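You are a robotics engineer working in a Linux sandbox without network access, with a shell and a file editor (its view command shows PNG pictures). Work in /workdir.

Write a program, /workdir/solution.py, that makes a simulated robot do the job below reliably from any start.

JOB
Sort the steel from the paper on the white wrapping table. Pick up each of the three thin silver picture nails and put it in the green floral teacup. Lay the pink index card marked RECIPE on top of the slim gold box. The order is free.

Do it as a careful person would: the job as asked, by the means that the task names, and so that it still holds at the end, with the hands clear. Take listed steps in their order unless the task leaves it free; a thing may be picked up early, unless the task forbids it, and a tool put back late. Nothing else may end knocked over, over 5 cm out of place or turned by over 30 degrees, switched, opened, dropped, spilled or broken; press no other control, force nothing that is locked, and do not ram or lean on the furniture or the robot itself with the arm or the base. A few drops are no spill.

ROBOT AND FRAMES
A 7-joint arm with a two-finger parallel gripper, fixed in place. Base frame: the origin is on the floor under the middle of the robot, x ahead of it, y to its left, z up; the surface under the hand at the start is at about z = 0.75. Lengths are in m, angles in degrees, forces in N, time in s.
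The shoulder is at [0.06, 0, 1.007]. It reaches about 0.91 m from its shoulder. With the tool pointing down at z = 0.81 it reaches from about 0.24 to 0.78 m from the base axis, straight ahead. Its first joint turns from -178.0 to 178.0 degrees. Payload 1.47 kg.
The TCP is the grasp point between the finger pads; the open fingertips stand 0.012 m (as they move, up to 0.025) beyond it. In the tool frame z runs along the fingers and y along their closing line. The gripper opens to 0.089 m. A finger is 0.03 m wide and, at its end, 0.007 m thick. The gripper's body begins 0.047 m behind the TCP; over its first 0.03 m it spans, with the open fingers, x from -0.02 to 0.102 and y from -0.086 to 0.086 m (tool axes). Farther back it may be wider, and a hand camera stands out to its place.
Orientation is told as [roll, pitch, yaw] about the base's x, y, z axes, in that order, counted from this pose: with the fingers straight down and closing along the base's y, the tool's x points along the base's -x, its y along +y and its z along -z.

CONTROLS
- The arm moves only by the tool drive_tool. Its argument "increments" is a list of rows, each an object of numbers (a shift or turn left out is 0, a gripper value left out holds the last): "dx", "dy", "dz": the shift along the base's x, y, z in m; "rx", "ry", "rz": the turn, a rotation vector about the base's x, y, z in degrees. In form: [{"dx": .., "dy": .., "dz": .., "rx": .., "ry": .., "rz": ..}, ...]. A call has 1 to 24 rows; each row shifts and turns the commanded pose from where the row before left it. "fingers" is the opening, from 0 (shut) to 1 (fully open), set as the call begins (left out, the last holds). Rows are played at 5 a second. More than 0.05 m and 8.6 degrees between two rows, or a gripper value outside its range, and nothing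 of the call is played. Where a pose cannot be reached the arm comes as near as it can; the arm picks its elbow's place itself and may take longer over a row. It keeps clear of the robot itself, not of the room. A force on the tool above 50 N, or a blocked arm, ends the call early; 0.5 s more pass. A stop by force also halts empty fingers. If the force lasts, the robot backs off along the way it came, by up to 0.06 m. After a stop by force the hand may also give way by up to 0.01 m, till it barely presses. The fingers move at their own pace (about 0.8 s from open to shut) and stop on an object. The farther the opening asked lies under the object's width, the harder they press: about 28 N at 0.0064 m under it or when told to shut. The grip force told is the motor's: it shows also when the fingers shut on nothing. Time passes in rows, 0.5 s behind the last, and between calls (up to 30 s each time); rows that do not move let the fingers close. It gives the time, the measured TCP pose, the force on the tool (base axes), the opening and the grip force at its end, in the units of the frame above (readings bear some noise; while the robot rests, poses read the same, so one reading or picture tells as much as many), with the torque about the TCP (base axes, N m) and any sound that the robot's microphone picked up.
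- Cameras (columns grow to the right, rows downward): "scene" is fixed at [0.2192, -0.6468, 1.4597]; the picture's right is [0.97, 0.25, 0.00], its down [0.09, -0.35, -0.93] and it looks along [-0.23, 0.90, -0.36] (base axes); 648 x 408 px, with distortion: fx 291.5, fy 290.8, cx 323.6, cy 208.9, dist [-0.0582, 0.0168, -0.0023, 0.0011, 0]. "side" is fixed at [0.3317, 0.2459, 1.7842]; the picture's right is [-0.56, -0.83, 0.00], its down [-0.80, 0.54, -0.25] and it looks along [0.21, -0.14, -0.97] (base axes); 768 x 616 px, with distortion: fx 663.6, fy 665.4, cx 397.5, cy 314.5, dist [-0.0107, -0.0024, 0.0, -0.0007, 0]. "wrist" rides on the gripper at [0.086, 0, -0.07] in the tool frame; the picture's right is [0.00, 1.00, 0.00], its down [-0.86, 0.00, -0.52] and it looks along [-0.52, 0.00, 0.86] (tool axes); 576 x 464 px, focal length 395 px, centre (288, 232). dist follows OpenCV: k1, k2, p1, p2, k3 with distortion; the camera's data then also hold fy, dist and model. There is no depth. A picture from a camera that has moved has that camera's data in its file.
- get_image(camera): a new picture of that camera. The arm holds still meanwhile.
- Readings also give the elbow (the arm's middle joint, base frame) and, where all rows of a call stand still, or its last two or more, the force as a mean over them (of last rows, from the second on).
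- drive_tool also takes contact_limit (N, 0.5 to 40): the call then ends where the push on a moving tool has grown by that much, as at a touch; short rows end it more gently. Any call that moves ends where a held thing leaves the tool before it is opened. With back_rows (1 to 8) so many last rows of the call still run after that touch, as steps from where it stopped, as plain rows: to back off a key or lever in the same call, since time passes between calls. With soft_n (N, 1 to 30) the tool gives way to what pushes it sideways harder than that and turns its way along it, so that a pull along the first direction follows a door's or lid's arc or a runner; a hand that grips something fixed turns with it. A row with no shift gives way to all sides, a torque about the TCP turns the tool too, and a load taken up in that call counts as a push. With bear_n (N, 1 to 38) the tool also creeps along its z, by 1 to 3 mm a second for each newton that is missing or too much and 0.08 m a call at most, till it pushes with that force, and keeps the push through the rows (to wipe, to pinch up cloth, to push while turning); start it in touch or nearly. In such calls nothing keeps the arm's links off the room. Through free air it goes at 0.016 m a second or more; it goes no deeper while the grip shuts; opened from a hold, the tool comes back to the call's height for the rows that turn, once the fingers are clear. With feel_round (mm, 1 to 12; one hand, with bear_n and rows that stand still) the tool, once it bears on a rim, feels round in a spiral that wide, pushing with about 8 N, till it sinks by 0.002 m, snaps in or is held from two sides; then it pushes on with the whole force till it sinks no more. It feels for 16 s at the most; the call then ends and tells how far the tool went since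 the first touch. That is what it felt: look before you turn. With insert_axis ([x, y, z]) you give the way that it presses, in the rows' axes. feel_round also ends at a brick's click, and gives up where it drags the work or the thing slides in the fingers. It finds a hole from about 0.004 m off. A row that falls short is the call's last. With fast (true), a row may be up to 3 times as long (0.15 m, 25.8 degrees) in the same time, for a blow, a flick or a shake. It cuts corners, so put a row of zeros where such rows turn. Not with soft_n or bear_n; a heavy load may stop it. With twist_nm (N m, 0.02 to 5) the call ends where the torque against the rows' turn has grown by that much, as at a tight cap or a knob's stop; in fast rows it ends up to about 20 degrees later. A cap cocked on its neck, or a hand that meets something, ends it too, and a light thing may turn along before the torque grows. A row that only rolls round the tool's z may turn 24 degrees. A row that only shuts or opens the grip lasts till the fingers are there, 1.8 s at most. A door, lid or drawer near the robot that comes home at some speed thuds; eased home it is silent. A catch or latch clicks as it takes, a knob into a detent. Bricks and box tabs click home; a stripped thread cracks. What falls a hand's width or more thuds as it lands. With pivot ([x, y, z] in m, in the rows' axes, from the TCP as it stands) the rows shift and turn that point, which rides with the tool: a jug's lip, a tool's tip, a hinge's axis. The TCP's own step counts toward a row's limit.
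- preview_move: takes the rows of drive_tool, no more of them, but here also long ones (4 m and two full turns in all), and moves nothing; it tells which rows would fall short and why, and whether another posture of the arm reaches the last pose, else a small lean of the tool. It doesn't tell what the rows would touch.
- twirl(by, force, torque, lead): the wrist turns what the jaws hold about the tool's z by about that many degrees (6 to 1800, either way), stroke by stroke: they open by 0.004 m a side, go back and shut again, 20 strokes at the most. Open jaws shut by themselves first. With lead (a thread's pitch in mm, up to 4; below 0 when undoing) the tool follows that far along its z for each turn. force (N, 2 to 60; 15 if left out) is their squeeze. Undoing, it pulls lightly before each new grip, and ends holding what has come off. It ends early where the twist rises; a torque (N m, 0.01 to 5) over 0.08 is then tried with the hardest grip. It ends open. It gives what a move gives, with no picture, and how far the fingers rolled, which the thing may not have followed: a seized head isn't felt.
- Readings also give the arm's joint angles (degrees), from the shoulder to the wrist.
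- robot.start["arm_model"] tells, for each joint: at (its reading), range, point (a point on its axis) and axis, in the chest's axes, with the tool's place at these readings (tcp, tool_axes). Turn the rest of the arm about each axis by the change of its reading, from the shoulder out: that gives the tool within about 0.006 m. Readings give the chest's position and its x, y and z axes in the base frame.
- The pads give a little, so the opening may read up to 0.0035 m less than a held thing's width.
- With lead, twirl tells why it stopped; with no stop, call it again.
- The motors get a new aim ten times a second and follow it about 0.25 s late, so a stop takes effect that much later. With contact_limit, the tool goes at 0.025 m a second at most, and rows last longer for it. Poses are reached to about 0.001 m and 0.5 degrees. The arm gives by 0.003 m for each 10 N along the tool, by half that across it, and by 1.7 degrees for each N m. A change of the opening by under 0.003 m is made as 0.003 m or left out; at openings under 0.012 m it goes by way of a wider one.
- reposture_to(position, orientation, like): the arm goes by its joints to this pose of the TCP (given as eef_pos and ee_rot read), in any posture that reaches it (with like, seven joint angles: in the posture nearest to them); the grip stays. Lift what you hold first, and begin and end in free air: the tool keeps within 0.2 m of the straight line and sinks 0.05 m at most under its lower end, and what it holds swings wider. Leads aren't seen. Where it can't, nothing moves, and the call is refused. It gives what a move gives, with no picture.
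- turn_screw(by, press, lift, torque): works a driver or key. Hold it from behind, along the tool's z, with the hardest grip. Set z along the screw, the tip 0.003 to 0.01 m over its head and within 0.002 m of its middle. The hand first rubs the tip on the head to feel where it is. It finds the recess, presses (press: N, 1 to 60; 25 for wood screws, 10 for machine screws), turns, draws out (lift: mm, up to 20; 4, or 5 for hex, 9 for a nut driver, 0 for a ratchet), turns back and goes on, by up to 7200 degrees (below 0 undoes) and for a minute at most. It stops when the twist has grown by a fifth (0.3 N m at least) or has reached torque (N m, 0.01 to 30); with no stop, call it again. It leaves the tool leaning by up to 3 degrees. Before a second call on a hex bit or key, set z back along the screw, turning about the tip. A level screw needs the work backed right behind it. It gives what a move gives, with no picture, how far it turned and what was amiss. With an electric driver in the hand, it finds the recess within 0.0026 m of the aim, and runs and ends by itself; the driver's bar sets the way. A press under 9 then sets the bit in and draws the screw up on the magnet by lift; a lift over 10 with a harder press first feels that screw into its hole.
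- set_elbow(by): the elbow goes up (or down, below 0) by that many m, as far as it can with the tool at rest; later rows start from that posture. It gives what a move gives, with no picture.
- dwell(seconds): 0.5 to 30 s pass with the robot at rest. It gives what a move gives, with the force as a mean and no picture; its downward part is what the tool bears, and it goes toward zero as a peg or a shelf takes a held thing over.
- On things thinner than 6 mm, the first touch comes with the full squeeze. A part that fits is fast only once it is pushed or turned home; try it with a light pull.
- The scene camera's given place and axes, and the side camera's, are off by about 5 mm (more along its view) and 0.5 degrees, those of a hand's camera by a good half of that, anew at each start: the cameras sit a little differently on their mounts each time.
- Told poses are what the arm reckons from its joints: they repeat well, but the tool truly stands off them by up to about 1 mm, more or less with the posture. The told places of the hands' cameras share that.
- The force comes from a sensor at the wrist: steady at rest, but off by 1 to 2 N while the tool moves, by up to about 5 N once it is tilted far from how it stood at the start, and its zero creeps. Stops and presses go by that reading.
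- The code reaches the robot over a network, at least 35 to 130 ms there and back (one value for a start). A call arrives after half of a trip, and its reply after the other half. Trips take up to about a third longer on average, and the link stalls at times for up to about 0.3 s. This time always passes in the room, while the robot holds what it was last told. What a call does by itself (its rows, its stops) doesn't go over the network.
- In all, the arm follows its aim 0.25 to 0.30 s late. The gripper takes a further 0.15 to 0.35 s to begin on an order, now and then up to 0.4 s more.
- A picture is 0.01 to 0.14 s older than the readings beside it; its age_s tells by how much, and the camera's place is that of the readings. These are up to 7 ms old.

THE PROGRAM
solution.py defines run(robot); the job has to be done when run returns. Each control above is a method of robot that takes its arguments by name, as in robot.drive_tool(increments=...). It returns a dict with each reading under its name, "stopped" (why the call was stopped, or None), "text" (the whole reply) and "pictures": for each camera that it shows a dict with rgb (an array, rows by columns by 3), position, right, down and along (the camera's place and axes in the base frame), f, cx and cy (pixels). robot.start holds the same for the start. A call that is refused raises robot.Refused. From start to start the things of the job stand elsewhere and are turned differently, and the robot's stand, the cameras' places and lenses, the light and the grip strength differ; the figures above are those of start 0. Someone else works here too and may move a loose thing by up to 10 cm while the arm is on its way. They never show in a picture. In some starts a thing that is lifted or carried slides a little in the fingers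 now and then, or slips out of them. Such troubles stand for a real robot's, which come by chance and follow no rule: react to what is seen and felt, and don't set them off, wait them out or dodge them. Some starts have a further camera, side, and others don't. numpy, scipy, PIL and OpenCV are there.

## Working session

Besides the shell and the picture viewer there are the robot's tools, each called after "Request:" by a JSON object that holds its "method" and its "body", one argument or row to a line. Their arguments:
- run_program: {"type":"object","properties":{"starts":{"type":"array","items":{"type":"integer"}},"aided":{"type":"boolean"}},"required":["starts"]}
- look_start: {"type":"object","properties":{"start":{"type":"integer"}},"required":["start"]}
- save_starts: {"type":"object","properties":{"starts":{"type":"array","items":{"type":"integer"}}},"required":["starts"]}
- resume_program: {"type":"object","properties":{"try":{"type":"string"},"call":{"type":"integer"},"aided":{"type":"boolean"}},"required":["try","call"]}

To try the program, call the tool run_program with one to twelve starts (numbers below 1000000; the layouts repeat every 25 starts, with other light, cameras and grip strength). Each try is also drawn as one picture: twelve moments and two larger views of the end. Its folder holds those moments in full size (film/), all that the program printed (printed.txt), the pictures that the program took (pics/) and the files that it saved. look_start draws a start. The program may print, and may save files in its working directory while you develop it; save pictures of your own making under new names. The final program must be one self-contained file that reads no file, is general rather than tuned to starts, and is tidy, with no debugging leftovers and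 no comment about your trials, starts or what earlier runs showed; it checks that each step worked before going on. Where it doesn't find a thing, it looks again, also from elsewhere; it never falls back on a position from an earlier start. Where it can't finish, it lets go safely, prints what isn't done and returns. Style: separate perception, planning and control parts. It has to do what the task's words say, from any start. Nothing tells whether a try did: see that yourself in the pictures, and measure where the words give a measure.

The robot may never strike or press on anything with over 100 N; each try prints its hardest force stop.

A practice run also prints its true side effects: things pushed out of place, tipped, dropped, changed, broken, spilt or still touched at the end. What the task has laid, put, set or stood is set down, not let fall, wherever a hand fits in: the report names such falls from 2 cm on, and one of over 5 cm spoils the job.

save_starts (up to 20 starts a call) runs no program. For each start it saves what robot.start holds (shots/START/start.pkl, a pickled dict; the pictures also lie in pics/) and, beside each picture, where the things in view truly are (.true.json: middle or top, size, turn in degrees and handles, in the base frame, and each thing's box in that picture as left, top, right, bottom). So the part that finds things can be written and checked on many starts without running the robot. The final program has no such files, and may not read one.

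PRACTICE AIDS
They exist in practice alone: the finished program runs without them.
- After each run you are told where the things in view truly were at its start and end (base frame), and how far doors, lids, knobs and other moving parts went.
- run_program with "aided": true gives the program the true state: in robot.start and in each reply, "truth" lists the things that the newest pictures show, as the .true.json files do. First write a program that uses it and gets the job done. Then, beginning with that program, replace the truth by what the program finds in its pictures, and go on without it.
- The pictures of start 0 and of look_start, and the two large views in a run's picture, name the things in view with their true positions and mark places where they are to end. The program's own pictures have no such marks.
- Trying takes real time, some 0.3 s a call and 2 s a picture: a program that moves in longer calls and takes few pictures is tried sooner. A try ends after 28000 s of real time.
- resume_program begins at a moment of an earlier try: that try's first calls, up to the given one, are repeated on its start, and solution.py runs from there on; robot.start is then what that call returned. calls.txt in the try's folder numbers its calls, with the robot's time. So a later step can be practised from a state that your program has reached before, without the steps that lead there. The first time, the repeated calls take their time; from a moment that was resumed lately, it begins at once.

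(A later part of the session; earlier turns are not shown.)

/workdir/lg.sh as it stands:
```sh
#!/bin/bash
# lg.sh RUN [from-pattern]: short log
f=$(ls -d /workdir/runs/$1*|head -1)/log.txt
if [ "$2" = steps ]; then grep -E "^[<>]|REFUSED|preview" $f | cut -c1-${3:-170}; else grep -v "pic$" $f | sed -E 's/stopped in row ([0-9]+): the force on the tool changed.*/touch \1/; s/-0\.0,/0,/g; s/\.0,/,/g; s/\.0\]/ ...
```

Request:
{"method": "run_program", "body": {
  "starts": [137,138,139,140,141,142,143,144,145,146,147,148],
  "aided": true
}}

```text
start 137: the program ran to its end; ended at 216 s after 129 calls; force stops 0; side effects: none; picture: runs/016_start137/film.png
truly, at the start (base frame, m): picture nail middle [0.716, 0.097, 0.752], turned 112.0 degrees; floral teacup middle [0.325, 0.014, 0.778], turned -117.0 degrees; picture nail middle [0.642, 0.272, 0.752], turned -62.0 degrees; picture nail middle [0.614, 0.099, 0.752], turned 124.0 degrees; index card middle [0.371, 0.31, 0.751], turned 48.0 degrees; slim gold box middle [0.745, -0.007, 0.758], turned -54.0 degrees; pack of paper napkins middle [0.712, -0.301, 0.889], turned -115.0 degrees; ballpoint pen middle [0.7, -0.134, 0.833], turned -52.0 degrees; glue blister card middle [0.645, -0.452, 0.886], turned -116.0 degrees; small gift box lid middle [0.72, -0.388, 0.872], turned -112.0 degrees; medium gift box lid middle [0.712, -0.385, 0.849], turned -114.0 degrees; small gift box middle [0.72, -0.388, 0.866], turned -112.0 degrees
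truly, at the end (base frame, m): picture nail middle [0.328, 0.024, 0.765], turned -175.0 degrees; floral teacup middle [0.325, 0.014, 0.778], turned -117.0 degrees; picture nail middle [0.328, 0.026, 0.76], turned 1.0 degrees; picture nail middle [0.323, 0.018, 0.781], turned -117.0 degrees; index card middle [0.743, 0.01, 0.767], turned -55.0 degrees; slim gold box middle [0.745, -0.007, 0.758], turned -54.0 degrees; ballpoint pen middle [0.7, -0.134, 0.833], turned -52.0 degrees; invoice middle [0.71, -0.175, 0.75], its own corners [[0.765, -0.067, 0.75], [0.627, -0.086, 0.75], [0.655, -0.284, 0.75], [0.793, -0.265, 0.75]], 100% lying open; pack of paper napkins middle [0.712, -0.301, 0.889], turned -115.0 degrees; sleeve of brass eyelets middle [0.74, 0.245, 0.756], turned 180.0 degrees; ballpoint pen middle [0.96, -0.07, 0.756], turned -20.0 degrees; sleeve of brass eyelets middle [0.74, 0.275, 0.756], turned 180.0 degrees; large gift box lid middle [0.745, -0.365, 0.812], turned -126.0 degrees; small gift box lid middle [0.72, -0.388, 0.872], turned -112.0 degrees; medium gift box lid middle [0.712, -0.385, 0.849], turned -114.0 degrees; wooden gift tag middle [0.55, 0.3, 0.752], turned -90.0 degrees
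truly, parts that move: eyelet press ram slides from 0 (shut) to 42 (open) mm: -0 at the start, -0 to -0 on the way, -0 at the end; eyelet press lever turns from 0 (shut) to 62 (open) degrees: -0 at the start, -0 to -0 on the way, -0 at the end
Done: the nails are in the cup and the card lies on the gold box.

start 138: the program ran to its end; ended at 236 s after 146 calls; force stops 0; side effects: none; picture: runs/016_start138/film.png
truly, at the start (base frame, m): picture nail middle [0.479, 0.166, 0.752], turned 148.0 degrees; floral teacup middle [0.357, 0.092, 0.778], turned 46.0 degrees; picture nail middle [0.72, 0.274, 0.752], turned 78.0 degrees; picture nail middle [0.614, 0.195, 0.752], turned -133.0 degrees; index card middle [0.296, 0.335, 0.751], turned -99.0 degrees; slim gold box middle [0.795, 0.043, 0.758], turned -54.0 degrees; wooden gift tag middle [0.6, 0.35, 0.752], turned -90.0 degrees; wooden gift tag middle [0.6, 0.41, 0.752], turned -84.0 degrees; leather key fob middle [0.59, 0.48, 0.752], turned -95.0 degrees; badge blank middle [0.55, 0.57, 0.753], turned -180.0 degrees
truly, at the end (base frame, m): picture nail middle [0.347, 0.082, 0.765], turned -176.0 degrees; floral teacup middle [0.357, 0.092, 0.778], turned 45.0 degrees; picture nail middle [0.348, 0.082, 0.759], turned -93.0 degrees; picture nail middle [0.35, 0.074, 0.781], turned 74.0 degrees; index card middle [0.787, 0.065, 0.767], turned 127.0 degrees; slim gold box middle [0.795, 0.043, 0.758], turned -54.0 degrees; ballpoint pen middle [0.751, -0.084, 0.833], turned -52.0 degrees; invoice middle [0.76, -0.125, 0.75], its own corners [[0.815, -0.016, 0.75], [0.677, -0.036, 0.75], [0.705, -0.234, 0.75], [0.843, -0.214, 0.75]], 100% lying open; pack of paper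 napkins middle [0.762, -0.251, 0.889], turned -115.0 degrees; sleeve of brass eyelets middle [0.79, 0.295, 0.756], turned 180.0 degrees; ballpoint pen middle [1.01, -0.02, 0.756], turned -20.0 degrees; sleeve of brass eyelets middle [0.79, 0.325, 0.756], turned 180.0 degrees; large gift box lid middle [0.795, -0.315, 0.812], turned -126.0 degrees; small gift box lid middle [0.77, -0.338, 0.872], turned -112.0 degrees; medium gift box lid middle [0.762, -0.335, 0.849], turned -114.0 degrees; medium gift box middle [0.762, -0.335, 0.841], turned -114.0 degrees
truly, parts that move: eyelet press ram slides from 0 (shut) to 42 (open) mm: -0 at the start, -0 to -0 on the way, -0 at the end; eyelet press lever turns from 0 (shut) to 62 (open) degrees: -0 at the start, -0 to -0 on the way, -0 at the end
Done: the nails are in the cup and the card lies on the gold box.

start 139: the program ran to its end; ended at 199 s after 129 calls; force stops 0; side effects: none; picture: runs/016_start139/film.png
truly, at the start (base frame, m): picture nail middle [0.402, 0.272, 0.752], turned 127.0 degrees; floral teacup middle [0.281, 0.055, 0.778], turned -142.0 degrees; picture nail middle [0.676, 0.189, 0.752], turned -13.0 degrees; picture nail middle [0.744, 0.139, 0.752], turned -166.0 degrees; index card middle [0.316, 0.38, 0.751], turned -173.0 degrees; slim gold box middle [0.745, -0.007, 0.758], turned -54.0 degrees; wooden gift tag middle [0.55, 0.3, 0.752], turned -90.0 degrees; wooden gift tag middle [0.55, 0.36, 0.752], turned -84.0 degrees; leather key fob middle [0.54, 0.43, 0.752], turned -95.0 degrees; badge blank middle [0.5, 0.52, 0.753], turned 180.0 degrees; badge blank middle [0.575, 0.51, 0.753], turned -150.0 degrees; wooden gift tag middle [0.66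, 0.33, 0.752], turned -78.0 degrees; leather key fob middle [0.65, 0.43, 0.752], turned -95.0 degrees
truly, at the end (base frame, m): picture nail middle [0.29, 0.064, 0.766], turned 12.0 degrees; floral teacup middle [0.281, 0.055, 0.778], turned -142.0 degrees; picture nail middle [0.291, 0.063, 0.759], turned 8.0 degrees; picture nail middle [0.287, 0.064, 0.788], turned -171.0 degrees; index card middle [0.743, 0.008, 0.767], turned 125.0 degrees; slim gold box middle [0.745, -0.007, 0.758], turned -54.0 degrees; ballpoint pen middle [0.7, -0.134, 0.833], turned -52.0 degrees; invoice middle [0.71, -0.175, 0.75], its own corners [[0.765, -0.067, 0.75], [0.627, -0.086, 0.75], [0.655, -0.284, 0.75], [0.793, -0.265, 0.75]], 100% lying open; pack of paper napkins middle [0.712, -0.301, 0.889], turned -115.0 degrees; sleeve of brass eyelets middle [0.74, 0.245, 0.756], turned 180.0 degrees; ballpoint pen middle [0.96, -0.07, 0.756], turned -20.0 degrees; sleeve of brass eyelets middle [0.74, 0.275, 0.756], turned 180.0 degrees; large gift box lid middle [0.745, -0.365, 0.812], turned -126.0 degrees; medium gift box lid middle [0.712, -0.385, 0.849], turned -114.0 degrees; wooden gift tag middle [0.55, 0.3, 0.752], turned -90.0 degrees; wooden gift tag middle [0.66, 0.33, 0.752], turned -78.0 degrees
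truly, parts that move: eyelet press ram slides from 0 (shut) to 42 (open) mm: -0 at the start, -0 to -0 on the way, -0 at the end; eyelet press lever turns from 0 (shut) to 62 (open) degrees: -0 at the start, -0 to -0 on the way, -0 at the end
Done: the nails are in the cup and the card lies on the gold box.

start 140: the program ran to its end; ended at 417 s after 317 calls; force stops 0; side effects: none; picture: runs/016_start140/film.png
truly, at the start (base frame, m): picture nail middle [0.483, 0.376, 0.752], turned 48.0 degrees; floral teacup middle [0.525, 0.259, 0.778], turned -119.0 degrees; picture nail middle [0.29, 0.407, 0.752], turned 12.0 degrees; picture nail middle [0.63, 0.131, 0.752], turned -45.0 degrees; index card middle [0.361, 0.269, 0.751], turned -68.0 degrees; slim gold box middle [0.795, 0.143, 0.758], turned -54.0 degrees; pack of paper napkins middle [0.762, -0.151, 0.889], turned -115.0 degrees; ballpoint pen middle [0.751, 0.015, 0.833], turned -52.0 degrees; glue blister card middle [0.695, -0.302, 0.886], turned -116.0 degrees
truly, at the end (base frame, m): picture nail middle [0.495, 0.308, 0.764], turned 34.0 degrees; floral teacup middle [0.486, 0.295, 0.778], turned -120.0 degrees; picture nail middle [0.286, 0.41, 0.752], turned 24.0 degrees; picture nail middle [0.497, 0.308, 0.784], turned -146.0 degrees; index card middle [0.79, 0.166, 0.767], turned 127.0 degrees; slim gold box middle [0.795, 0.143, 0.758], turned -54.0 degrees; ballpoint pen middle [0.751, 0.015, 0.833], turned -52.0 degrees; invoice middle [0.76, -0.025, 0.75], its own corners [[0.815, 0.083, 0.75], [0.677, 0.064, 0.75], [0.705, -0.134, 0.75], [0.843, -0.115, 0.75]], 100% lying open; pack of paper napkins middle [0.762, -0.151, 0.889], turned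 -115.0 degrees; sleeve of brass eyelets middle [0.79, 0.395, 0.756], turned 180.0 degrees; ballpoint pen middle [1.01, 0.08, 0.756], turned -20.0 degrees; sleeve of brass eyelets middle [0.79, 0.425, 0.756], turned 180.0 degrees; large gift box lid middle [0.795, -0.215, 0.812], turned -126.0 degrees; small gift box lid middle [0.77, -0.238, 0.872], turned -112.0 degrees; medium gift box lid middle [0.762, -0.235, 0.849], turned -114.0 degrees; small gift box middle [0.77, -0.238, 0.866], turned -112.0 degrees
truly, parts that move: eyelet press ram slides from 0 (shut) to 42 (open) mm: -0 at the start, -0 to -0 on the way, -0 at the end; eyelet press lever turns from 0 (shut) to 62 (open) degrees: -0 at the start, -0 to -0 on the way, -0 at the end
Setback: a nail is no longer where it was
Setback: a nail is no longer where it was
Setback: the fingers did not land on the bare table
Setback: the nail could not be lowered into the cup
Setback: a nail is no longer where it was
Setback: a nail is no longer where it was
Setback: a nail is no longer where it was
Setback: a nail is no longer where it was
Setback: a nail is no longer where it was
Setback: a nail is no longer where it was
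Setback: a nail is no longer where it was
Not done: 1 of the nails are not known to be in the cup.

start 141: the program ran to its end; ended at 207 s after 130 calls; force stops 0; side effects: none; picture: runs/016_start141/film.png
truly, at the start (base frame, m): picture nail middle [0.471, 0.224, 0.752], turned 117.0 degrees; floral teacup middle [0.361, 0.271, 0.778], turned 45.0 degrees; picture nail middle [0.744, 0.231, 0.752], turned -13.0 degrees; picture nail middle [0.628, 0.229, 0.752], turned -132.0 degrees; index card middle [0.342, 0.387, 0.751], turned -169.0 degrees; slim gold box middle [0.795, 0.093, 0.758], turned -54.0 degrees; wooden gift tag middle [0.6, 0.4, 0.752], turned -90.0 degrees; wooden gift tag middle [0.6, 0.46, 0.752], turned -84.0 degrees
truly, at the end (base frame, m): picture nail middle [0.352, 0.262, 0.765], turned 47.0 degrees; floral teacup middle [0.361, 0.271, 0.778], turned 45.0 degrees; picture nail middle [0.354, 0.262, 0.759], turned 81.0 degrees; picture nail middle [0.358, 0.257, 0.782], turned 130.0 degrees; index card middle [0.781, 0.113, 0.767], turned 125.0 degrees; slim gold box middle [0.795, 0.093, 0.758], turned -54.0 degrees; ballpoint pen middle [0.751, -0.034, 0.833], turned -52.0 degrees; invoice middle [0.76, -0.075, 0.75], its own corners [[0.815, 0.034, 0.75], [0.677, 0.014, 0.75], [0.705, -0.184, 0.75], [0.843, -0.164, 0.75]], 100% lying open; pack of paper napkins middle [0.762, -0.201, 0.889], turned -115.0 degrees; sleeve of brass eyelets middle [0.79, 0.345, 0.756], turned 180.0 degrees; ballpoint pen middle [1.01, 0.03, 0.756], turned -20.0 degrees; sleeve of brass eyelets middle [0.79, 0.375, 0.756], turned 180.0 degrees; large gift box lid middle [0.795, -0.265, 0.812], turned -126.0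 degrees; small gift box lid middle [0.77, -0.288, 0.872], turned -112.0 degrees; medium gift box lid middle [0.762, -0.285, 0.849], turned -114.0 degrees; small gift box middle [0.77, -0.288, 0.866], turned -112.0 degrees
truly, parts that move: eyelet press ram slides from 0 (shut) to 42 (open) mm: -0 at the start, -0 to -0 on the way, -0 at the end; eyelet press lever turns from 0 (shut) to 62 (open) degrees: -0 at the start, -0 to -0 on the way, -0 at the end
Done: the nails are in the cup and the card lies on the gold box.

start 142: the program ran to its end; ended at 201 s after 130 calls; force stops 0; side effects: none; picture: runs/016_start142/film.png
truly, at the start (base frame, m): picture nail middle [0.689, 0.294, 0.752], turned -47.0 degrees; floral teacup middle [0.454, 0.131, 0.778], turned -125.0 degrees; picture nail middle [0.282, 0.185, 0.752], turned -27.0 degrees; picture nail middle [0.528, 0.289, 0.752], turned -76.0 degrees; index card middle [0.429, 0.38, 0.751], turned -18.0 degrees; slim gold box middle [0.795, 0.043, 0.758], turned -54.0 degrees; ballpoint pen middle [0.75, -0.085, 0.833], turned -52.0 degrees
truly, at the end (base frame, m): picture nail middle [0.463, 0.139, 0.764], turned 18.0 degrees; floral teacup middle [0.454, 0.131, 0.778], turned -125.0 degrees; picture nail middle [0.462, 0.143, 0.759], turned 20.0 degrees; picture nail middle [0.465, 0.132, 0.781], turned 135.0 degrees; index card middle [0.79, 0.065, 0.767], turned -53.0 degrees; slim gold box middle [0.795, 0.043, 0.758], turned -54.0 degrees; ballpoint pen middle [0.75, -0.085, 0.833], turned -52.0 degrees; invoice middle [0.76, -0.125, 0.75], its own corners [[0.815, -0.017, 0.75], [0.677, -0.036, 0.75], [0.705, -0.234, 0.75], [0.843, -0.215, 0.75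]], 100% lying open; pack of paper napkins middle [0.762, -0.251, 0.889], turned -115.0 degrees; sleeve of brass eyelets middle [0.79, 0.295, 0.756], turned 180.0 degrees; ballpoint pen middle [1.01, -0.02, 0.756], turned -20.0 degrees; sleeve of brass eyelets middle [0.79, 0.325, 0.756], turned 180.0 degrees; large gift box lid middle [0.795, -0.315, 0.812], turned -126.0 degrees; small gift box lid middle [0.77, -0.338, 0.872], turned -112.0 degrees; medium gift box lid middle [0.762, -0.335, 0.849], turned -114.0 degrees; small gift box middle [0.77, -0.338, 0.866], turned -112.0 degrees
truly, parts that move: eyelet press ram slides from 0 (shut) to 42 (open) mm: -0 at the start, -0 to -0 on the way, -0 at the end; eyelet press lever turns from 0 (shut) to 62 (open) degrees: -0 at the start, -0 to -0 on the way, -0 at the end
Done: the nails are in the cup and the card lies on the gold box.

start 143: the program ran to its end; ended at 1359 s after 725 calls; force stops 1, the hardest at 68 N; side effects: gift card blank broken; gold box was pushed out of place; picture: runs/016_start143/film.png
truly, at the start (base frame, m): picture nail middle [0.764, -0.115, 0.752], turned -110.0 degrees; floral teacup middle [0.505, -0.281, 0.778], turned 18.0 degrees; picture nail middle [0.637, -0.202, 0.752], turned 92.0 degrees; picture nail middle [0.661, -0.056, 0.752], turned 113.0 degrees; index card middle [0.288, -0.23, 0.751], turned -72.0 degrees; slim gold box middle [0.745, -0.307, 0.758], turned -54.0 degrees; wooden gift tag middle [0.55, 0.0, 0.752], turned -90.0 degrees; wooden gift tag middle [0.55, 0.06, 0.752], turned -84.0 degrees
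truly, at the end (base frame, m): picture nail middle [0.49, -0.285, 0.765], turned 147.0 degrees; floral teacup middle [0.505, -0.281, 0.778], turned 18.0 degrees; picture nail middle [0.493, -0.283, 0.76], turned 149.0 degrees; picture nail middle [0.494, -0.288, 0.789], turned 152.0 degrees; index card middle [0.705, -0.15, 0.763], turned -15.0 degrees; slim gold box middle [0.728, -0.22, 0.758], turned -34.0 degrees; correspondence card middle [0.504, 0.363, 0.75], its own corners [[0.459, 0.407, 0.75], [0.474, 0.308, 0.75], [0.548, 0.319, 0.75], [0.533, 0.418, 0.75]], 100% lying open; open gift box middle [0.5, 0.65, 0.78], turned -176.0 degrees; rubber stamp middle [0.67, 0.46, 0.789], turned -90.0 degrees; ink pad middle [0.65, 0.59, 0.758], turned -90.0 degrees; badge blank middle [0.5, 0.22, 0.753], turned 180.0 degrees; badge blank middle [0.575, 0.21, 0.753], turned -150.0 degrees
truly, parts that move: eyelet press ram slides from 0 (shut) to 42 (open) mm: -0 at the start, -0 to -0 on the way, 0 at the end; eyelet press lever turns from 0 (shut) to 62 (open) degrees: -0 at the start, -0 to -0 on the way, -0 at the end; badge press lever turns from 0 (shut) to 62 (open) degrees: -0 at the start, -0 to -0 on the way, -0 at the end; badge press ram slides from 0 (shut) to 42 (open) mm: -0 at the start, -0 to -0 on the way, -0 at the end; seal embosser ram slides from 0 (shut) to 32 (open) mm: -0 at the start, -0 to -0 on the way, -0 at the end; badge press bed slides from 0 (shut) to 64 (open) mm: 0 at the start, 0 to 0 on the way, 0 at the end
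Setback: the hand was stopped
Setback: the card does not lie on the box
Setback: the card does not lie on the box
Setback: the card does not lie on the box
Setback: the fingers did not land on the bare table
Setback: the fingers did not land on the bare table
Setback: the fingers did not land on the bare table
Setback: the fingers did not land on the bare table
Setback: the card does not lie on the box
Setback: the card does not lie on the box
Not done: the card does not lie on the gold box.

start 144: the program ran to its end; ended at 224 s after 139 calls; force stops 0; side effects: none; picture: runs/016_start144/film.png
truly, at the start (base frame, m): picture nail middle [0.545, 0.356, 0.752], turned -69.0 degrees; floral teacup middle [0.393, 0.151, 0.778], turned 154.0 degrees; picture nail middle [0.69, 0.222, 0.752], turned -43.0 degrees; picture nail middle [0.663, 0.31, 0.752], turned -23.0 degrees; index card middle [0.361, 0.264, 0.751], turned -2.0 degrees; slim gold box middle [0.795, 0.093, 0.758], turned -54.0 degrees
truly, at the end (base frame, m): picture nail middle [0.407, 0.144, 0.766], turned -159.0 degrees; floral teacup middle [0.393, 0.151, 0.778], turned 154.0 degrees; picture nail middle [0.403, 0.146, 0.759], turned 12.0 degrees; picture nail middle [0.411, 0.138, 0.781], turned -67.0 degrees; index card middle [0.782, 0.112, 0.767], turned -55.0 degrees; slim gold box middle [0.795, 0.093, 0.758], turned -54.0 degrees; ballpoint pen middle [0.751, -0.035, 0.833], turned -52.0 degrees; invoice middle [0.76, -0.075, 0.75], its own corners [[0.815, 0.033, 0.75], [0.677, 0.014, 0.75], [0.705, -0.184, 0.75], [0.843, -0.165, 0.75]], 100% lying open; pack of paper napkins middle [0.762, -0.201, 0.889], turned -115.0 degrees; sleeve of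 brass eyelets middle [0.79, 0.345, 0.756], turned 180.0 degrees; ballpoint pen middle [1.01, 0.03, 0.756], turned -20.0 degrees; sleeve of brass eyelets middle [0.79, 0.375, 0.756], turned 180.0 degrees; large gift box lid middle [0.795, -0.265, 0.812], turned -126.0 degrees; small gift box lid middle [0.77, -0.288, 0.872], turned -112.0 degrees; medium gift box lid middle [0.762, -0.285, 0.849], turned -114.0 degrees; small gift box middle [0.77, -0.288, 0.866], turned -112.0 degrees
truly, parts that move: eyelet press ram slides from 0 (shut) to 42 (open) mm: -0 at the start, -0 to -0 on the way, -0 at the end; eyelet press lever turns from 0 (shut) to 62 (open) degrees: -0 at the start, -0 to -0 on the way, -0 at the end
Done: the nails are in the cup and the card lies on the gold box.

start 145: the program ran to its end; ended at 213 s after 146 calls; force stops 0; side effects: none; picture: runs/016_start145/film.png
truly, at the start (base frame, m): picture nail middle [0.465, 0.454, 0.752], turned -157.0 degrees; floral teacup middle [0.489, 0.357, 0.778], turned -162.0 degrees; picture nail middle [0.382, 0.566, 0.752], turned 78.0 degrees; picture nail middle [0.377, 0.294, 0.752], turned -161.0 degrees; index card middle [0.24, 0.452, 0.751], turned 117.0 degrees; slim gold box middle [0.745, 0.193, 0.758], turned -54.0 degrees
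truly, at the end (base frame, m): picture nail middle [0.504, 0.361, 0.765], turned -139.0 degrees; floral teacup middle [0.489, 0.357, 0.778], turned -162.0 degrees; picture nail middle [0.503, 0.36, 0.76], turned 46.0 degrees; picture nail middle [0.504, 0.37, 0.781], turned -143.0 degrees; index card middle [0.738, 0.216, 0.767], turned 127.0 degrees; slim gold box middle [0.745, 0.193, 0.758], turned -54.0 degrees; ballpoint pen middle [0.701, 0.066, 0.833], turned -52.0 degrees; invoice middle [0.71, 0.025, 0.75], its own corners [[0.765, 0.133, 0.75], [0.627, 0.114, 0.75], [0.655, -0.084, 0.75], [0.793, -0.065, 0.75]], 100% lying open; pack of paper napkins middle [0.712, -0.101, 0.889], turned -115.0 degrees; sleeve of brass eyelets middle [0.74, 0.445, 0.756], turned 180.0 degrees; ballpoint pen middle [0.96, 0.13, 0.756], turned -20.0 degrees; sleeve of brass eyelets middle [0.74, 0.475, 0.756], turned 180.0 degrees; large gift box lid middle [0.745, -0.165, 0.812], turned -126.0 degrees; small gift box lid middle [0.72, -0.188, 0.872], turned -112.0 degrees; medium gift box lid middle [0.712, -0.185, 0.849], turned -114.0 degrees; small gift box middle [0.72, -0.188, 0.866], turned -112.0 degrees
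Done: the nails are in the cup and the card lies on the gold box.

start 146: the program ran to its end; ended at 212 s after 136 calls; force stops 0; side effects: none; picture: runs/016_start146/film.png
truly, at the start (base frame, m): picture nail middle [0.471, 0.289, 0.752], turned 36.0 degrees; floral teacup middle [0.329, 0.134, 0.778], turned -56.0 degrees; picture nail middle [0.215, 0.26, 0.752], turned 92.0 degrees; picture nail middle [0.465, 0.158, 0.752], turned 55.0 degrees; index card middle [0.261, 0.463, 0.751], turned 18.0 degrees; slim gold box middle [0.745, 0.093, 0.758], turned -54.0 degrees; ballpoint pen middle [0.701, -0.034, 0.833], turned -52.0 degrees
truly, at the end (base frame, m): picture nail middle [0.326, 0.143, 0.765], turned 28.0 degrees; floral teacup middle [0.329, 0.134, 0.778], turned -56.0 degrees; picture nail middle [0.324, 0.144, 0.759], turned 23.0 degrees; picture nail middle [0.32, 0.134, 0.783], turned -92.0 degrees; index card middle [0.736, 0.108, 0.767], turned -54.0 degrees; slim gold box middle [0.745, 0.093, 0.758], turned -54.0 degrees; ballpoint pen middle [0.701, -0.034, 0.833], turned -52.0 degrees; invoice middle [0.71, -0.075, 0.75], its own corners [[0.765, 0.033, 0.75], [0.627, 0.014, 0.75], [0.655, -0.184, 0.75], [0.793, -0.165, 0.75]], 100% lying open; pack of paper napkins middle [0.712, -0.201, 0.889], turned -115.0 degrees; sleeve of brass eyelets middle [0.74, 0.345, 0.756], turned 180.0 degrees; ballpoint pen middle [0.96, 0.03, 0.756], turned -20.0 degrees; sleeve of brass eyelets middle [0.74, 0.375, 0.756], turned 180.0 degrees; large gift box lid middle [0.745, -0.265, 0.812], turned -126.0 degrees; small gift box lid middle [0.72, -0.288, 0.872], turned -112.0 degrees; medium gift box lid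 middle [0.712, -0.285, 0.849], turned -114.0 degrees; small gift box middle [0.72, -0.288, 0.866], turned -112.0 degrees
truly, parts that move: eyelet press ram slides from 0 (shut) to 42 (open) mm: -0 at the start, -0 to -0 on the way, -0 at the end; eyelet press lever turns from 0 (shut) to 62 (open) degrees: -0 at the start, -0 to -0 on the way, -0 at the end
Done: the nails are in the cup and the card lies on the gold box.

start 147: the program ran to its end; ended at 207 s after 129 calls; force stops 0; side effects: none; picture: runs/016_start147/film.png
truly, at the start (base frame, m): picture nail middle [0.688, 0.172, 0.752], turned 118.0 degrees; floral teacup middle [0.37, 0.096, 0.778], turned -109.0 degrees; picture nail middle [0.686, 0.258, 0.752], turned 157.0 degrees; picture nail middle [0.529, 0.167, 0.752], turned -179.0 degrees; index card middle [0.409, 0.242, 0.751], turned 33.0 degrees; slim gold box middle [0.745, 0.043, 0.758], turned -54.0 degrees; pack of paper napkins middle [0.712, -0.251, 0.889], turned -115.0 degrees; glue blister card middle [0.645, -0.402, 0.886], turned -116.0 degrees; ballpoint pen middle [0.7, -0.084, 0.833], turned -52.0 degrees
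truly, at the end (base frame, m): picture nail middle [0.371, 0.106, 0.765], turned -160.0 degrees; floral teacup middle [0.37, 0.096, 0.778], turned -109.0 degrees; picture nail middle [0.373, 0.107, 0.759], turned -164.0 degrees; picture nail middle [0.374, 0.098, 0.781], turned 103.0 degrees; index card middle [0.74, 0.06, 0.767], turned -54.0 degrees; slim gold box middle [0.745, 0.043, 0.758], turned -54.0 degrees; ballpoint pen middle [0.7, -0.084, 0.833], turned -52.0 degrees; invoice middle [0.71, -0.125, 0.75], its own corners [[0.765, -0.017, 0.75], [0.627, -0.036, 0.75], [0.655, -0.234, 0.75], [0.793, -0.215, 0.75]], 100% lying open; pack of paper napkins middle [0.712, -0.251, 0.889], turned -115.0 degrees; sleeve of brass eyelets middle [0.74, 0.295, 0.756], turned 180.0 degrees; ballpoint pen middle [0.96, -0.02, 0.756], turned -20.0 degrees; sleeve of brass eyelets middle [0.74, 0.325, 0.756], turned 180.0 degrees; large gift box lid middle [0.745, -0.315, 0.812], turned -126.0 degrees; small gift box lid middle [0.72, -0.338, 0.872], turned -112.0 degrees; medium gift box lid middle [0.712, -0.335, 0.849], turned -114.0 degrees; small gift box middle [0.72, -0.338, 0.866], turned -112.0 degrees
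truly, parts that move: eyelet press ram slides from 0 (shut) to 42 (open) mm: -0 at the start, -0 to -0 on the way, -0 at the end; eyelet press lever turns from 0 (shut) to 62 (open) degrees: -0 at the start, -0 to -0 on the way, -0 at the end
Done: the nails are in the cup and the card lies on the gold box.

start 148: the program ran to its end; ended at 197 s after 127 calls; force stops 0; side effects: none; picture: runs/016_start148/film.png
truly, at the start (base frame, m): picture nail middle [0.606, 0.096, 0.752], turned -35.0 degrees; floral teacup middle [0.46, 0.201, 0.778], turned -105.0 degrees; picture nail middle [0.523, 0.3, 0.752], turned -108.0 degrees; picture nail middle [0.578, 0.185, 0.752], turned -65.0 degrees; index card middle [0.391, 0.428, 0.751], turned 11.0 degrees; slim gold box middle [0.745, 0.043, 0.758], turned -54.0 degrees; pack of paper napkins middle [0.712, -0.251, 0.889], turned -115.0 degrees; glue blister card middle [0.645, -0.402, 0.886], turned -116.0 degrees; ballpoint pen middle [0.7, -0.084, 0.833], turned -52.0 degrees; small gift box lid middle [0.72, -0.338, 0.872], turned -112.0 degrees; medium gift box lid middle [0.712, -0.335, 0.849], turned -114.0 degrees; small gift box middle [0.72, -0.338, 0.866], turned -112.0 degrees; medium gift box middle [0.712, -0.335, 0.841], turned -114.0 degrees; large gift box lid middle [0.745, -0.315, 0.812], turned -126.0 degrees; invoice middle [0.71, -0.125, 0.75], its own corners [[0.765, -0.017, 0.75], [0.627, -0.036, 0.75], [0.655, -0.234, 0.75], [0.793, -0.215, 0.75]], 100% lying open; putty blister card middle [0.768, -0.403, 0.884], turned -76.0 degrees
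truly, at the end (base frame, m): picture nail middle [0.466, 0.213, 0.764], turned 36.0 degrees; floral teacup middle [0.46, 0.201, 0.778], turned -105.0 degrees; picture nail middle [0.464, 0.213, 0.759], turned -151.0 degrees; picture nail middle [0.472, 0.207, 0.782], turned -36.0 degrees; index card middle [0.741, 0.062, 0.767], turned -55.0 degrees; slim gold box middle [0.745, 0.043, 0.758], turned -54.0 degrees; ballpoint pen middle [0.7, -0.084, 0.833], turned -52.0 degrees; invoice middle [0.71, -0.125, 0.75], its own corners [[0.765, -0.017, 0.75], [0.627, -0.036, 0.75], [0.655, -0.234, 0.75], [0.793, -0.215, 0.75]], 100% lying open; pack of paper napkins middle [0.712, -0.251, 0.889], turned -115.0 degrees; sleeve of brass eyelets middle [0.74, 0.295, 0.756], turned 180.0 degrees; ballpoint pen middle [0.96, -0.02, 0.756], turned -20.0 degrees; sleeve of brass eyelets middle [0.74, 0.325, 0.756], turned 180.0 degrees; large gift box lid middle [0.745, -0.315, 0.812], turned -126.0 degrees; small gift box lid middle [0.72, -0.338, 0.872], turned -112.0 degrees; medium gift box lid middle [0.712, -0.335, 0.849], turned -114.0 degrees; small gift box middle [0.72, -0.338, 0.866], turned -112.0 degrees
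truly, parts that move: eyelet press ram slides from 0 (shut) to 42 (open) mm: -0 at the start, -0 to -0 on the way, -0 at the end; eyelet press lever turns from 0 (shut) to 62 (open) degrees: -0 at the start, -0 to -0 on the way, -0 at the end
Done: the nails are in the cup and the card lies on the gold box.
```

```bash
cd /workdir; ./lg.sh 016_start140 steps 330 | head -70
```

```text
> survey []
< survey {'cup': ([0.533, 0.272], 240.0, 0.078, 0.057), 'box': ([0.797, 0.143], -53.6, 0.125, 0.84), 'card': ([0.362, 0.27], -68.2, 0.127, 0.961), 'edge': ([0.235, 0.444], -0.0, 0.36, 255.0), 'nails': [([0.29, 0.41], 12.9, 0.044, 0.077), ([0.484, 0.376], 47.4, 0.053, 0.07), ([0.63, 0.134], -45.9, 0.078, 0.06)], 'cal': [-0.0013, 
> look_for_nail [([0.29, 0.41], 12.9, 0.044, 0.077)]
< look_for_nail RAISED Setback('a nail is no longer where it was')
> recover []
> look_for_nail [([0.29, 0.41], 12.9, 0.044, 0.077)]
< look_for_nail RAISED Setback('a nail is no longer where it was')
> recover []
> look_for_nail [([0.484, 0.376], 47.4, 0.053, 0.07)]
< look_for_nail ([0.485, 0.375], 44.9, 0.054, 0.05)
> pick_nail [([0.485, 0.375], 44.9, 0.054, 0.05)]
< pick_nail RAISED Setback('the fingers did not land on the bare table')
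> recover []
> look_for_nail [([0.484, 0.376], 47.4, 0.053, 0.07)]
< look_for_nail ([0.485, 0.375], 50.2, 0.052, 0.057)
> pick_nail [([0.485, 0.375], 50.2, 0.052, 0.057)]
< pick_nail ([0.488, 0.378, 0.779, 50.154, -20.0, 0.0], 0.19, [0.005, 0.0, 0.027])
> lower_into_cup [([0.485, 0.375], 50.2, 0.052, 0.057)]
> look_for ['cup']
< look_for (([0.493, 0.306], None, 0.078, 0.054), ([0.362, 0.27], -68.2, 0.127, 0.961))
> look_for ['cup']
< look_for (([0.493, 0.305], 240.0, 0.078, 0.058), ([0.362, 0.27], -68.2, 0.127, 0.961))
> look_for_nail [([0.63, 0.134], -45.9, 0.078, 0.06)]
< look_for_nail ([0.623, 0.141], -44.3, 0.054, 0.073)
> pick_nail [([0.623, 0.141], -44.3, 0.054, 0.073)]
< pick_nail ([0.623, 0.141, 0.775, 135.739, 0.0, 0.0], 0.28, [0.0, 0.0, 0.023])
> lower_into_cup [([0.623, 0.141], -44.3, 0.054, 0.073)]
> look_for ['cup']
< look_for (([0.492, 0.305], None, 0.078, 0.056), ([0.362, 0.27], -68.2, 0.127, 0.961))
> look_for ['cup']
< look_for (([0.493, 0.306], None, 0.078, 0.054), ([0.362, 0.27], -68.2, 0.127, 0.961))
> look_for ['cup']
< look_for (([0.494, 0.305], None, 0.078, 0.057), ([0.362, 0.27], -68.2, 0.127, 0.961))
> look_for ['cup']
< look_for (([0.494, 0.306], None, 0.078, 0.055), ([0.362, 0.27], -68.2, 0.127, 0.961))
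> look_for ['cup']
< look_for (([0.494, 0.305], None, 0.078, 0.056), ([0.362, 0.27], -68.2, 0.127, 0.961))
< lower_into_cup RAISED Setback('the nail could not be lowered into the cup')
> recover []
> look_for_nail [([0.63, 0.134], -45.9, 0.078, 0.06)]
< look_for_nail RAISED Setback('a nail is no longer where it was')
> recover []
> survey []
115 reposture_to REFUSED it found no way there; nothing moved
< survey {'cup': ([0.492, 0.307], 240.0, 0.078, 0.051), 'box': ([0.797, 0.145], -52.7, 0.125, 0.709), 'card': ([0.363, 0.27], -68.5, 0.127, 0.954), 'edge': ([0.233, 0.413], -0.0, 0.242, 132.0), 'nails': [([0.381, 0.456], 54.2, 0.076, 0.063)], 'cal': [-0.0013, 0.0007, 0.0014]}
> look_for_nail [([0.381, 0.456], 54.2, 0.076, 0.063)]
< look_for_nail ([0.381, 0.454], 54.2, 0.076, 0.083)
> survey []
< survey {'cup': ([0.493, 0.307], 240.0, 0.078, 0.061), 'box': ([0.799, 0.144], -53.0, 0.125, 0.888), 'card': ([0.362, 0.27], -68.0, 0.127, 0.961), 'edge': ([0.233, 0.451], -0.0, 0.36, 307.0), 'nails': [([0.289, 0.41], 12.2, 0.043, 0.092), ([0.379, 0.455], 54.7, 0.078, 0.072)], 'cal': [-0.0013, 0.0007, 0.0014]}
> look_for_nail [([0.289, 0.41], 12.2, 0.043, 0.092)]
< look_for_nail ([0.381, 0.454], 54.2, 0.076, 0.075)
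> pick_nail [([0.381, 0.454], 54.2, 0.076, 0.075)]
< pick_nail ([0.392, 0.47, 0.775, 54.21, 0.0, 0.0], 0.28, [-0.019, 0.0, 0.023])
> lower_into_cup [([0.381, 0.454], 54.2, 0.076, 0.075)]
> look_for ['cup']
< look_for (([0.493, 0.306], None, 0.078, 0.054), ([0.362, 0.27], -68.0, 0.127, 0.961))
> look_for ['cup']
< look_for (([0.493, 0.306], 240.0, 0.078, 0.058), ([0.362, 0.27], -68.0, 0.127, 0.961))
> look_for_nail [([0.379, 0.455], 54.7, 0.078, 0.072)]
< look_for_nail RAISED Setback('a nail is no longer where it was')
> recover []
> look_for_nail [([0.379, 0.455], 54.7, 0.078, 0.072)]
< look_for_nail RAISED Setback('a nail is no longer where it was')
> recover []
> survey []
< survey {'cup': ([0.494, 0.307], 245.0, 0.078, 0.05), 'box': ([0.797, 0.143], -53.7, 0.125, 0.845), 'card': ([0.362, 0.27], -68.1, 0.127, 0.961), 'edge': ([0.233, 0.445], -0.0, 0.36, 255.0), 'nails': [([0.288, 0.411], 13.5, 0.045, 0.073)], 'cal': [-0.0013, 0.0007, 0.0014]}
> look_for_nail [([0.288, 0.411], 13.5, 0.045, 0.073)]
< look_for_nail RAISED Setback('a nail is no longer where it was')
> recover []
> look_for_nail [([0.288, 0.411], 13.5, 0.045, 0.073)]
```

```bash
cd /workdir; ./lg.sh 016_start143 190 | grep -v "  T \[" | awk '/> survey/{n++} n>=2' | sed -n 10,100p
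```

```text
90    t128 7  [0.6169, 0.1702, 1.0065] [0, 31, -163] F [-0.9, 0.4, -1.4] w 0.0889 q [2, 2, 16, 121, -1, 26, 0]  
92    t130 7  [0.479, 0.4045, 1.0051] [0, 31, -136] F [-0.3, 0.3, -1.1] w 0.0889 q [16, 2, 29, 122, -2, 26, 1]  
93    t131 reposture_to  [0.4787, 0.4049, 1.0052] [0, 31, -136] F [-1, 0.7, -1.7] w 0.0889 q [16, 2, 29, 122, -2, 26, 1]  
< survey {'cup': ([0.493, -0.282], None, 0.078, 0.053), 'box': ([0.746, -0.31], -54.6, 0.125, 0.862), 'card': ([0.288, -0.231], -72.1, 0.127, 0.967), 'edge': ([0.185, 0.438], 0, 0.276, 139.0
> check_card []
> look_for ['card']
95    t142 22  [0.2626, -0.2063, 0.926] [0, 19, 135] F [-0.6, 0.1, 0.2] w 0.0889 q [-22, -57, -26, 170, -32, 49, 23]  
96 reposture_to REFUSED it found no way there; nothing moved
< look_for (([0.493, -0.282], None, 0.078, 0.053), ([0.287, -0.231], -72.1, 0.127, 0.972))
> dock_card []
> push [[17.928, 0.038, 7, 0.228]]
99    t147 18 {'fingers': 0.5} [0.2302, -0.2498, 0.8025] [0, 0, 18] F [-0.5, 0.2, 0.4] w 0.0449 q [-40, -14, -18, 162, -7, 31, 112]  
100    t150 7 {'contact_limit': 3.0} [0.2304, -0.2491, 0.7736] [0, 0, 18] F [-0.7, 0.5, 1.3] w 0.0452 q [-39, -7, -18, 163, -6, 23, 110] touch 7
101    t160 21 {'contact_limit': 10} [0.3961, -0.0978, 0.7741] [0, 0, 109] F [-0.3, -0.3, -0.4] w 0.0449 q [-18, 1, 1, 154, -1, 25, 55]  
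102    t161 1  [0.3977, -0.1019, 0.7788] [0, 0, 109] F [-0.5, 0.1, -0.1] w 0.0449 q [-18, 1, 1, 153, 0, 26, 54]  
> look_for ['card']
103    t163 4  [0.3972, -0.1017, 0.8549] [0, 0, 109] F [-0.3, -0.1, -0.2] w 0.0449 q [-18, -12, 1, 150, 0, 42, 54]  
104    t165 9 {'fingers': 1.0} [0.3452, -0.0425, 0.9262] [0, 19, 172] F [-0.7, 0.1, -0.6] w 0.0889 q [-2, -53, -7, 170, -8, 44, 6]  
< look_for (([0.493, -0.282], None, 0.078, 0.053), ([0.364, -0.054], 19.4, 0.127, 0.972))
> push [[109.4, 0.038, 0, 0.282]]
107    t169 11 {'fingers': 0.5} [0.3842, -0.111, 0.8041] [0, 0, 109] F [0.2, -0.2, -0.2] w 0.0445 q [-19, -6, 0, 154, 1, 32, 51]  
108    t171 8 {'contact_limit': 3.0} [0.3834, -0.1114, 0.7739] [0, 0, 109] F [-0.4, 0, 1.4] w 0.0445 q [-19, 0, 0, 155, 0, 24, 51] touch 8
109    t183 24 {'contact_limit': 10} [0.2959, 0.14, 0.7741] [0, 0, 110] F [-0.3, -0.2, -0.5] w 0.0445 q [7, -13, 28, 168, 15, 24, 91]  
110    t184 2 {'contact_limit': 10} [0.2881, 0.1625, 0.7744] [0, 0, 110] F [-0.5, -0.3, -0.4] w 0.0445 q [9, -12, 31, 167, 15, 24, 96]  
111    t185 1  [0.2902, 0.1584, 0.7775] [0, 0, 109] F [-0.1, 0, -0.4] w 0.0445 q [9, -13, 30, 167, 16, 25, 94]  
> look_for ['card']
112    t187 4  [0.2891, 0.1581, 0.8565] [0, 0, 110] F [-0.6, 0.1, -0.5] w 0.0445 q [12, -32, 25, 163, 18, 47, 92]  
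113    t190 16 {'fingers': 1.0} [0.2541, 0.1959, 0.9304] [0, 16, -135] F [-0.9, 0.2, -0.6] w 0.0889 q [44, -54, 2, 169, 2, 50, -1]  
< look_for (([0.493, -0.282], None, 0.078, 0.053), ([0.271, 0.211], 19.5, 0.127, 0.972))
> push [[109.542, 0.038, -2, 0.204]]
116    t194 11 {'fingers': 0.5} [0.2914, 0.1545, 0.803] [0, 0, -70] F [-0.6, 0, 0] w 0.0449 q [55, -20, -24, 166, -15, 33, -65]  
117    t196 7 {'contact_limit': 3.0} [0.2913, 0.1546, 0.774] [0, 0, -70] F [-1.4, -0.6, 1.4] w 0.0449 q [56, -12, -26, 167, -13, 24, -67] touch 7
118    t205 19 {'contact_limit': 10} [0.2392, 0.3597, 0.7737] [0, 0, -94] F [-0.1, 0.1, -0.7] w 0.0449 q [71, 9, -7, 143, 2, 28, -24]  
119    t206 1  [0.2393, 0.3549, 0.7779] [0, 0, -94] F [-0.1, 0.1, -0.8] w 0.0449 q [71, 8, -7, 144, 2, 28, -25]  
> look_for ['card']
120    t208 4  [0.2391, 0.3549, 0.8562] [0, 0, -94] F [-0.6, 0.3, 0] w 0.0449 q [70, -4, -7, 141, -1, 42, -22]  
121    t209 5 {'fingers': 1.0} [0.2201, 0.36, 0.9159] [0, 31, -114] F [-0.5, 0.4, -1.4] w 0.0889 q [66, -26, 0, 165, 0, 11, 0]  
< look_for (([0.493, -0.282], None, 0.078, 0.053), ([0.246, 0.412], -3.5, 0.127, 0.972))
> push [[176.48, 0.064, 2, 0.03]]
124    t213 13 {'fingers': 0.5} [0.3317, 0.4075, 0.8036] [0, 0, 177] F [-0.3, -0.3, 0.3] w 0.0445 q [38, 19, 18, 123, -9, 39, 66]  
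125    t215 7 {'contact_limit': 3.0} [0.3317, 0.4062, 0.7738] [0, 0, 177] F [-0.8, -0.1, 0.5] w 0.0445 q [39, 22, 17, 124, -12, 35, 68] touch 7
126    t217 5 {'contact_limit': 10} [0.2951, 0.413, 0.7742] [0, 0, 180] F [-0.3, 0.2, -0.2] w 0.0445 q [41, 21, 19, 127, -12, 34, 69]  
127    t218 1  [0.2991, 0.4127, 0.7781] [0, 0, 180] F [-0.6, 0.1, -0.4] w 0.0445 q [41, 20, 19, 127, -12, 34, 69]  
> look_for ['card']
128    t220 4  [0.2993, 0.4124, 0.8567] [0, 0, 180] F [0, 0.2, -0.4] w 0.0445 q [39, 10, 22, 125, -5, 46, 64]  
129    t222 11 {'fingers': 1.0} [0.1957, 0.3603, 0.9155] [0, 31, -110] F [-0.5, 0.5, -1.4] w 0.0889 q [66, -29, 4, 166, 5, 11, -4]  
< look_for (([0.493, -0.282], None, 0.078, 0.053), ([0.217, 0.412], -1, 0.127, 0.973))
> take_card []
131    t225 10 {'fingers': 0.35} [0.1003, 0.4148, 0.8619] [55, 0, -91] F [-0.7, 1.2, -1.7] w 0.0308 q [53, 28, 62, 126, -68, 92, 62]  
133    t227 5  [0.1001, 0.4132, 0.8213] [90, 0, -91] F [-0.3, 2.3, -2.1] w 0.0308 q [85, 53, 38, 112, -79, 124, 77]  
134    t229 4  [0.1001, 0.4135, 0.7515] [90, 0, -91] F [-0.1, 1.3, -2.5] w 0.0308 q [87, 64, 34, 105, -82, 122, 81]  
135    t232 10 {'contact_limit': 3.0} [0.1503, 0.413, 0.7507] [90, 0, -91] F [-0.1, 1.7, -2.2] w 0.0308 q [82, 61, 31, 110, -86, 118, 81]  
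136    t233 1 {'fingers': 0.0} [0.1504, 0.4131, 0.7512] [90, 0, -91] F [0, 1.7, -1.7] w 0.0023 q [82, 61, 31, 110, -86, 118, 81]  
137    t234 5  [0.1503, 0.4139, 0.7913] [90, 0, -91] F [-0.2, 2, -2.4] w 0.0023 q [80, 55, 34, 114, -84, 120, 79]  
< take_card ([0.15, 0.413, 0.751, 89.021, 0, -90], [0, 0, 0.067])
> lower_onto_box []
139    t240 24  [0.5998, 0.3581, 0.9077] [78, 0, -115] F [0.2, 0.9, -1.5] w 0.0023 q [37, 39, 20, 100, -98, 81, 45]  
140    t245 24  [0.7339, 0.1155, 0.9717] [64, 1, -125] F [-4.7, 4.3, -1.4] w 0.0059 q [9, 27, 15, 100, -90, 53, 27] stopped in row 18: the force on the tool passed its limit at 68 N (the rea
< lower_onto_box RAISED Setback('the hand was stopped')
> recover []
141    t250 21  [0.4087, 0.3908, 0.869] [51, 0, -91] F [-1.2, 1.2, -1.7] w 0.0023 q [28, 14, 35, 130, -86, 51, 39]  
142    t252 7 {'contact_limit': 3.0} [0.4094, 0.392, 0.8372] [50, 0, -91] F [-0.9, 1.4, -0.8] w 0.0023 q [29, 19, 34, 129, -91, 51, 43]  
143    t254 1 {'fingers': 0.3} [0.4093, 0.3918, 0.8372] [50, 0, -91] F [-1, 1.2, -1.4] w 0.0269 q [29, 19, 34, 130, -91, 51, 43]  
144    t255 1 {'fingers': 0.6} [0.4093, 0.3918, 0.8372] [50, 0, -91] F [-1.1, 1.1, -1.4] w 0.0526 q [29, 19, 34, 130, -91, 51, 43]  
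145    t256 1 {'fingers': 1.0} [0.4093, 0.3918, 0.8372] [50, 0, -91] F [-1.3, 1.2, -1.3] w 0.0889 q [29, 19, 34, 130, -91, 51, 43]  
146    t258 6  [0.3582, 0.393, 0.8371] [50, 0, -91] F [-0.9, 1.3, -1.4] w 0.0889 q [32, 16, 37, 134, -87, 55, 46]  
147    t259 1  [0.3579, 0.392, 0.8557] [50, 0, -91] F [-1.1, 0.8, -1.7] w 0.0889 q [31, 13, 38, 134, -83, 53, 43]  
> check_card []
> look_for ['card']
148    t262 10  [0.1972, 0.36, 0.9162] [0, 31, -111] F [-0.9, 0.4, -0.9] w 0.0889 q [65, -29, 6, 166, 9, 11, -6]  
150    t264 5  [0.3712, 0.3581, 1.0257] [0, 31, -131] F [-0.8, 0.8, -1.3] w 0.0889 q [46, -21, 2, 140, 2, 29, -1]  
< look_for (([0.493, -0.282], None, 0.078, 0.053), ([0.413, 0.406], 6.6, 0.127, 0.973))
> dock_card []
> push [[96.636, 0.038, -7, 0.018]]
153    t268 10 {'fingers': 0.5} [0.4208, 0.3454, 0.8038] [0, 0, -84] F [-0.4, -0.2, 0.3] w 0.0449 q [50, 19, -6, 122, 3, 39, -55]  
154    t271 8 {'contact_limit': 3.0} [0.4203, 0.3462, 0.7739] [0, 0, -83] F [-0.4, -0.5, 1.2] w 0.0452 q [49, 23, -5, 122, 3, 35, -56] touch 8
155    t273 4 {'contact_limit': 10} [0.4109, 0.3709, 0.7744] [0, 0, -90] F [0.3, 0.2, -0.5] w 0.0449 q [52, 25, -6, 119, 4, 36, -46]  
156    t274 1  [0.4109, 0.3659, 0.7774] [0, 0, -90] F [-0.1, 0.2, 0.2] w 0.0449 q [52, 24, -6, 120, 4, 36, -46]  
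> look_for ['card']
157    t275 4  [0.4108, 0.3662, 0.8572] [0, 0, -90] F [-0.3, -0.2, 0] w 0.0449 q [52, 15, -6, 118, 2, 48, -45]  
158    t277 7 {'fingers': 1.0} [0.3762, 0.3806, 0.9157] [0, 31, -130] F [-0.3, 0.4, -1.1] w 0.0889 q [50, -5, 0, 146, 0, 8, 0]  
< look_for (([0.493, -0.282], None, 0.078, 0.053), ([0.412, 0.423], -0.1, 0.127, 0.972))
> push [[179.904, 0.064, 0, 0.198]]
161    t280 10 {'fingers': 0.5} [0.4975, 0.4232, 0.8031] [0, 0, 180] F [-0.1, 0, -0.2] w 0.0441 q [45, 37, -2, 93, 1, 50, 44]  
162    t282 7 {'contact_limit': 3.0} [0.4971, 0.4223, 0.7751] [0, 0, 180] F [-0.2, 0, -0.4] w 0.0441 q [45, 40, -2, 92, 1, 48, 44] touch 7
163    t291 19 {'contact_limit': 10} [0.2932, 0.4224, 0.7754] [0, 0, -180] F [-0.3, 0.2, 0.1] w 0.0441 q [59, 20, 2, 126, -1, 33, 62]  
164    t292 1  [0.2982, 0.4225, 0.7797] [0, 0, -180] F [-0.2, 0.2, 0] w 0.0441 q [59, 20, 2, 125, -1, 34, 61]  
> look_for ['card']
165    t294 4  [0.2976, 0.4224, 0.8562] [0, 0, -180] F [-0.3, -0.2, -0.4] w 0.0441 q [58, 11, 2, 123, -1, 46, 61]  
166    t296 11 {'fingers': 1.0} [0.1941, 0.3699, 0.9144] [0, 31, -110] F [-0.6, 0, -1.5] w 0.0889 q [75, -26, -7, 165, -11, 10, 8]  
< look_for (([0.493, -0.282], None, 0.078, 0.053), ([0.216, 0.423], 0.4, 0.127, 0.971))
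```

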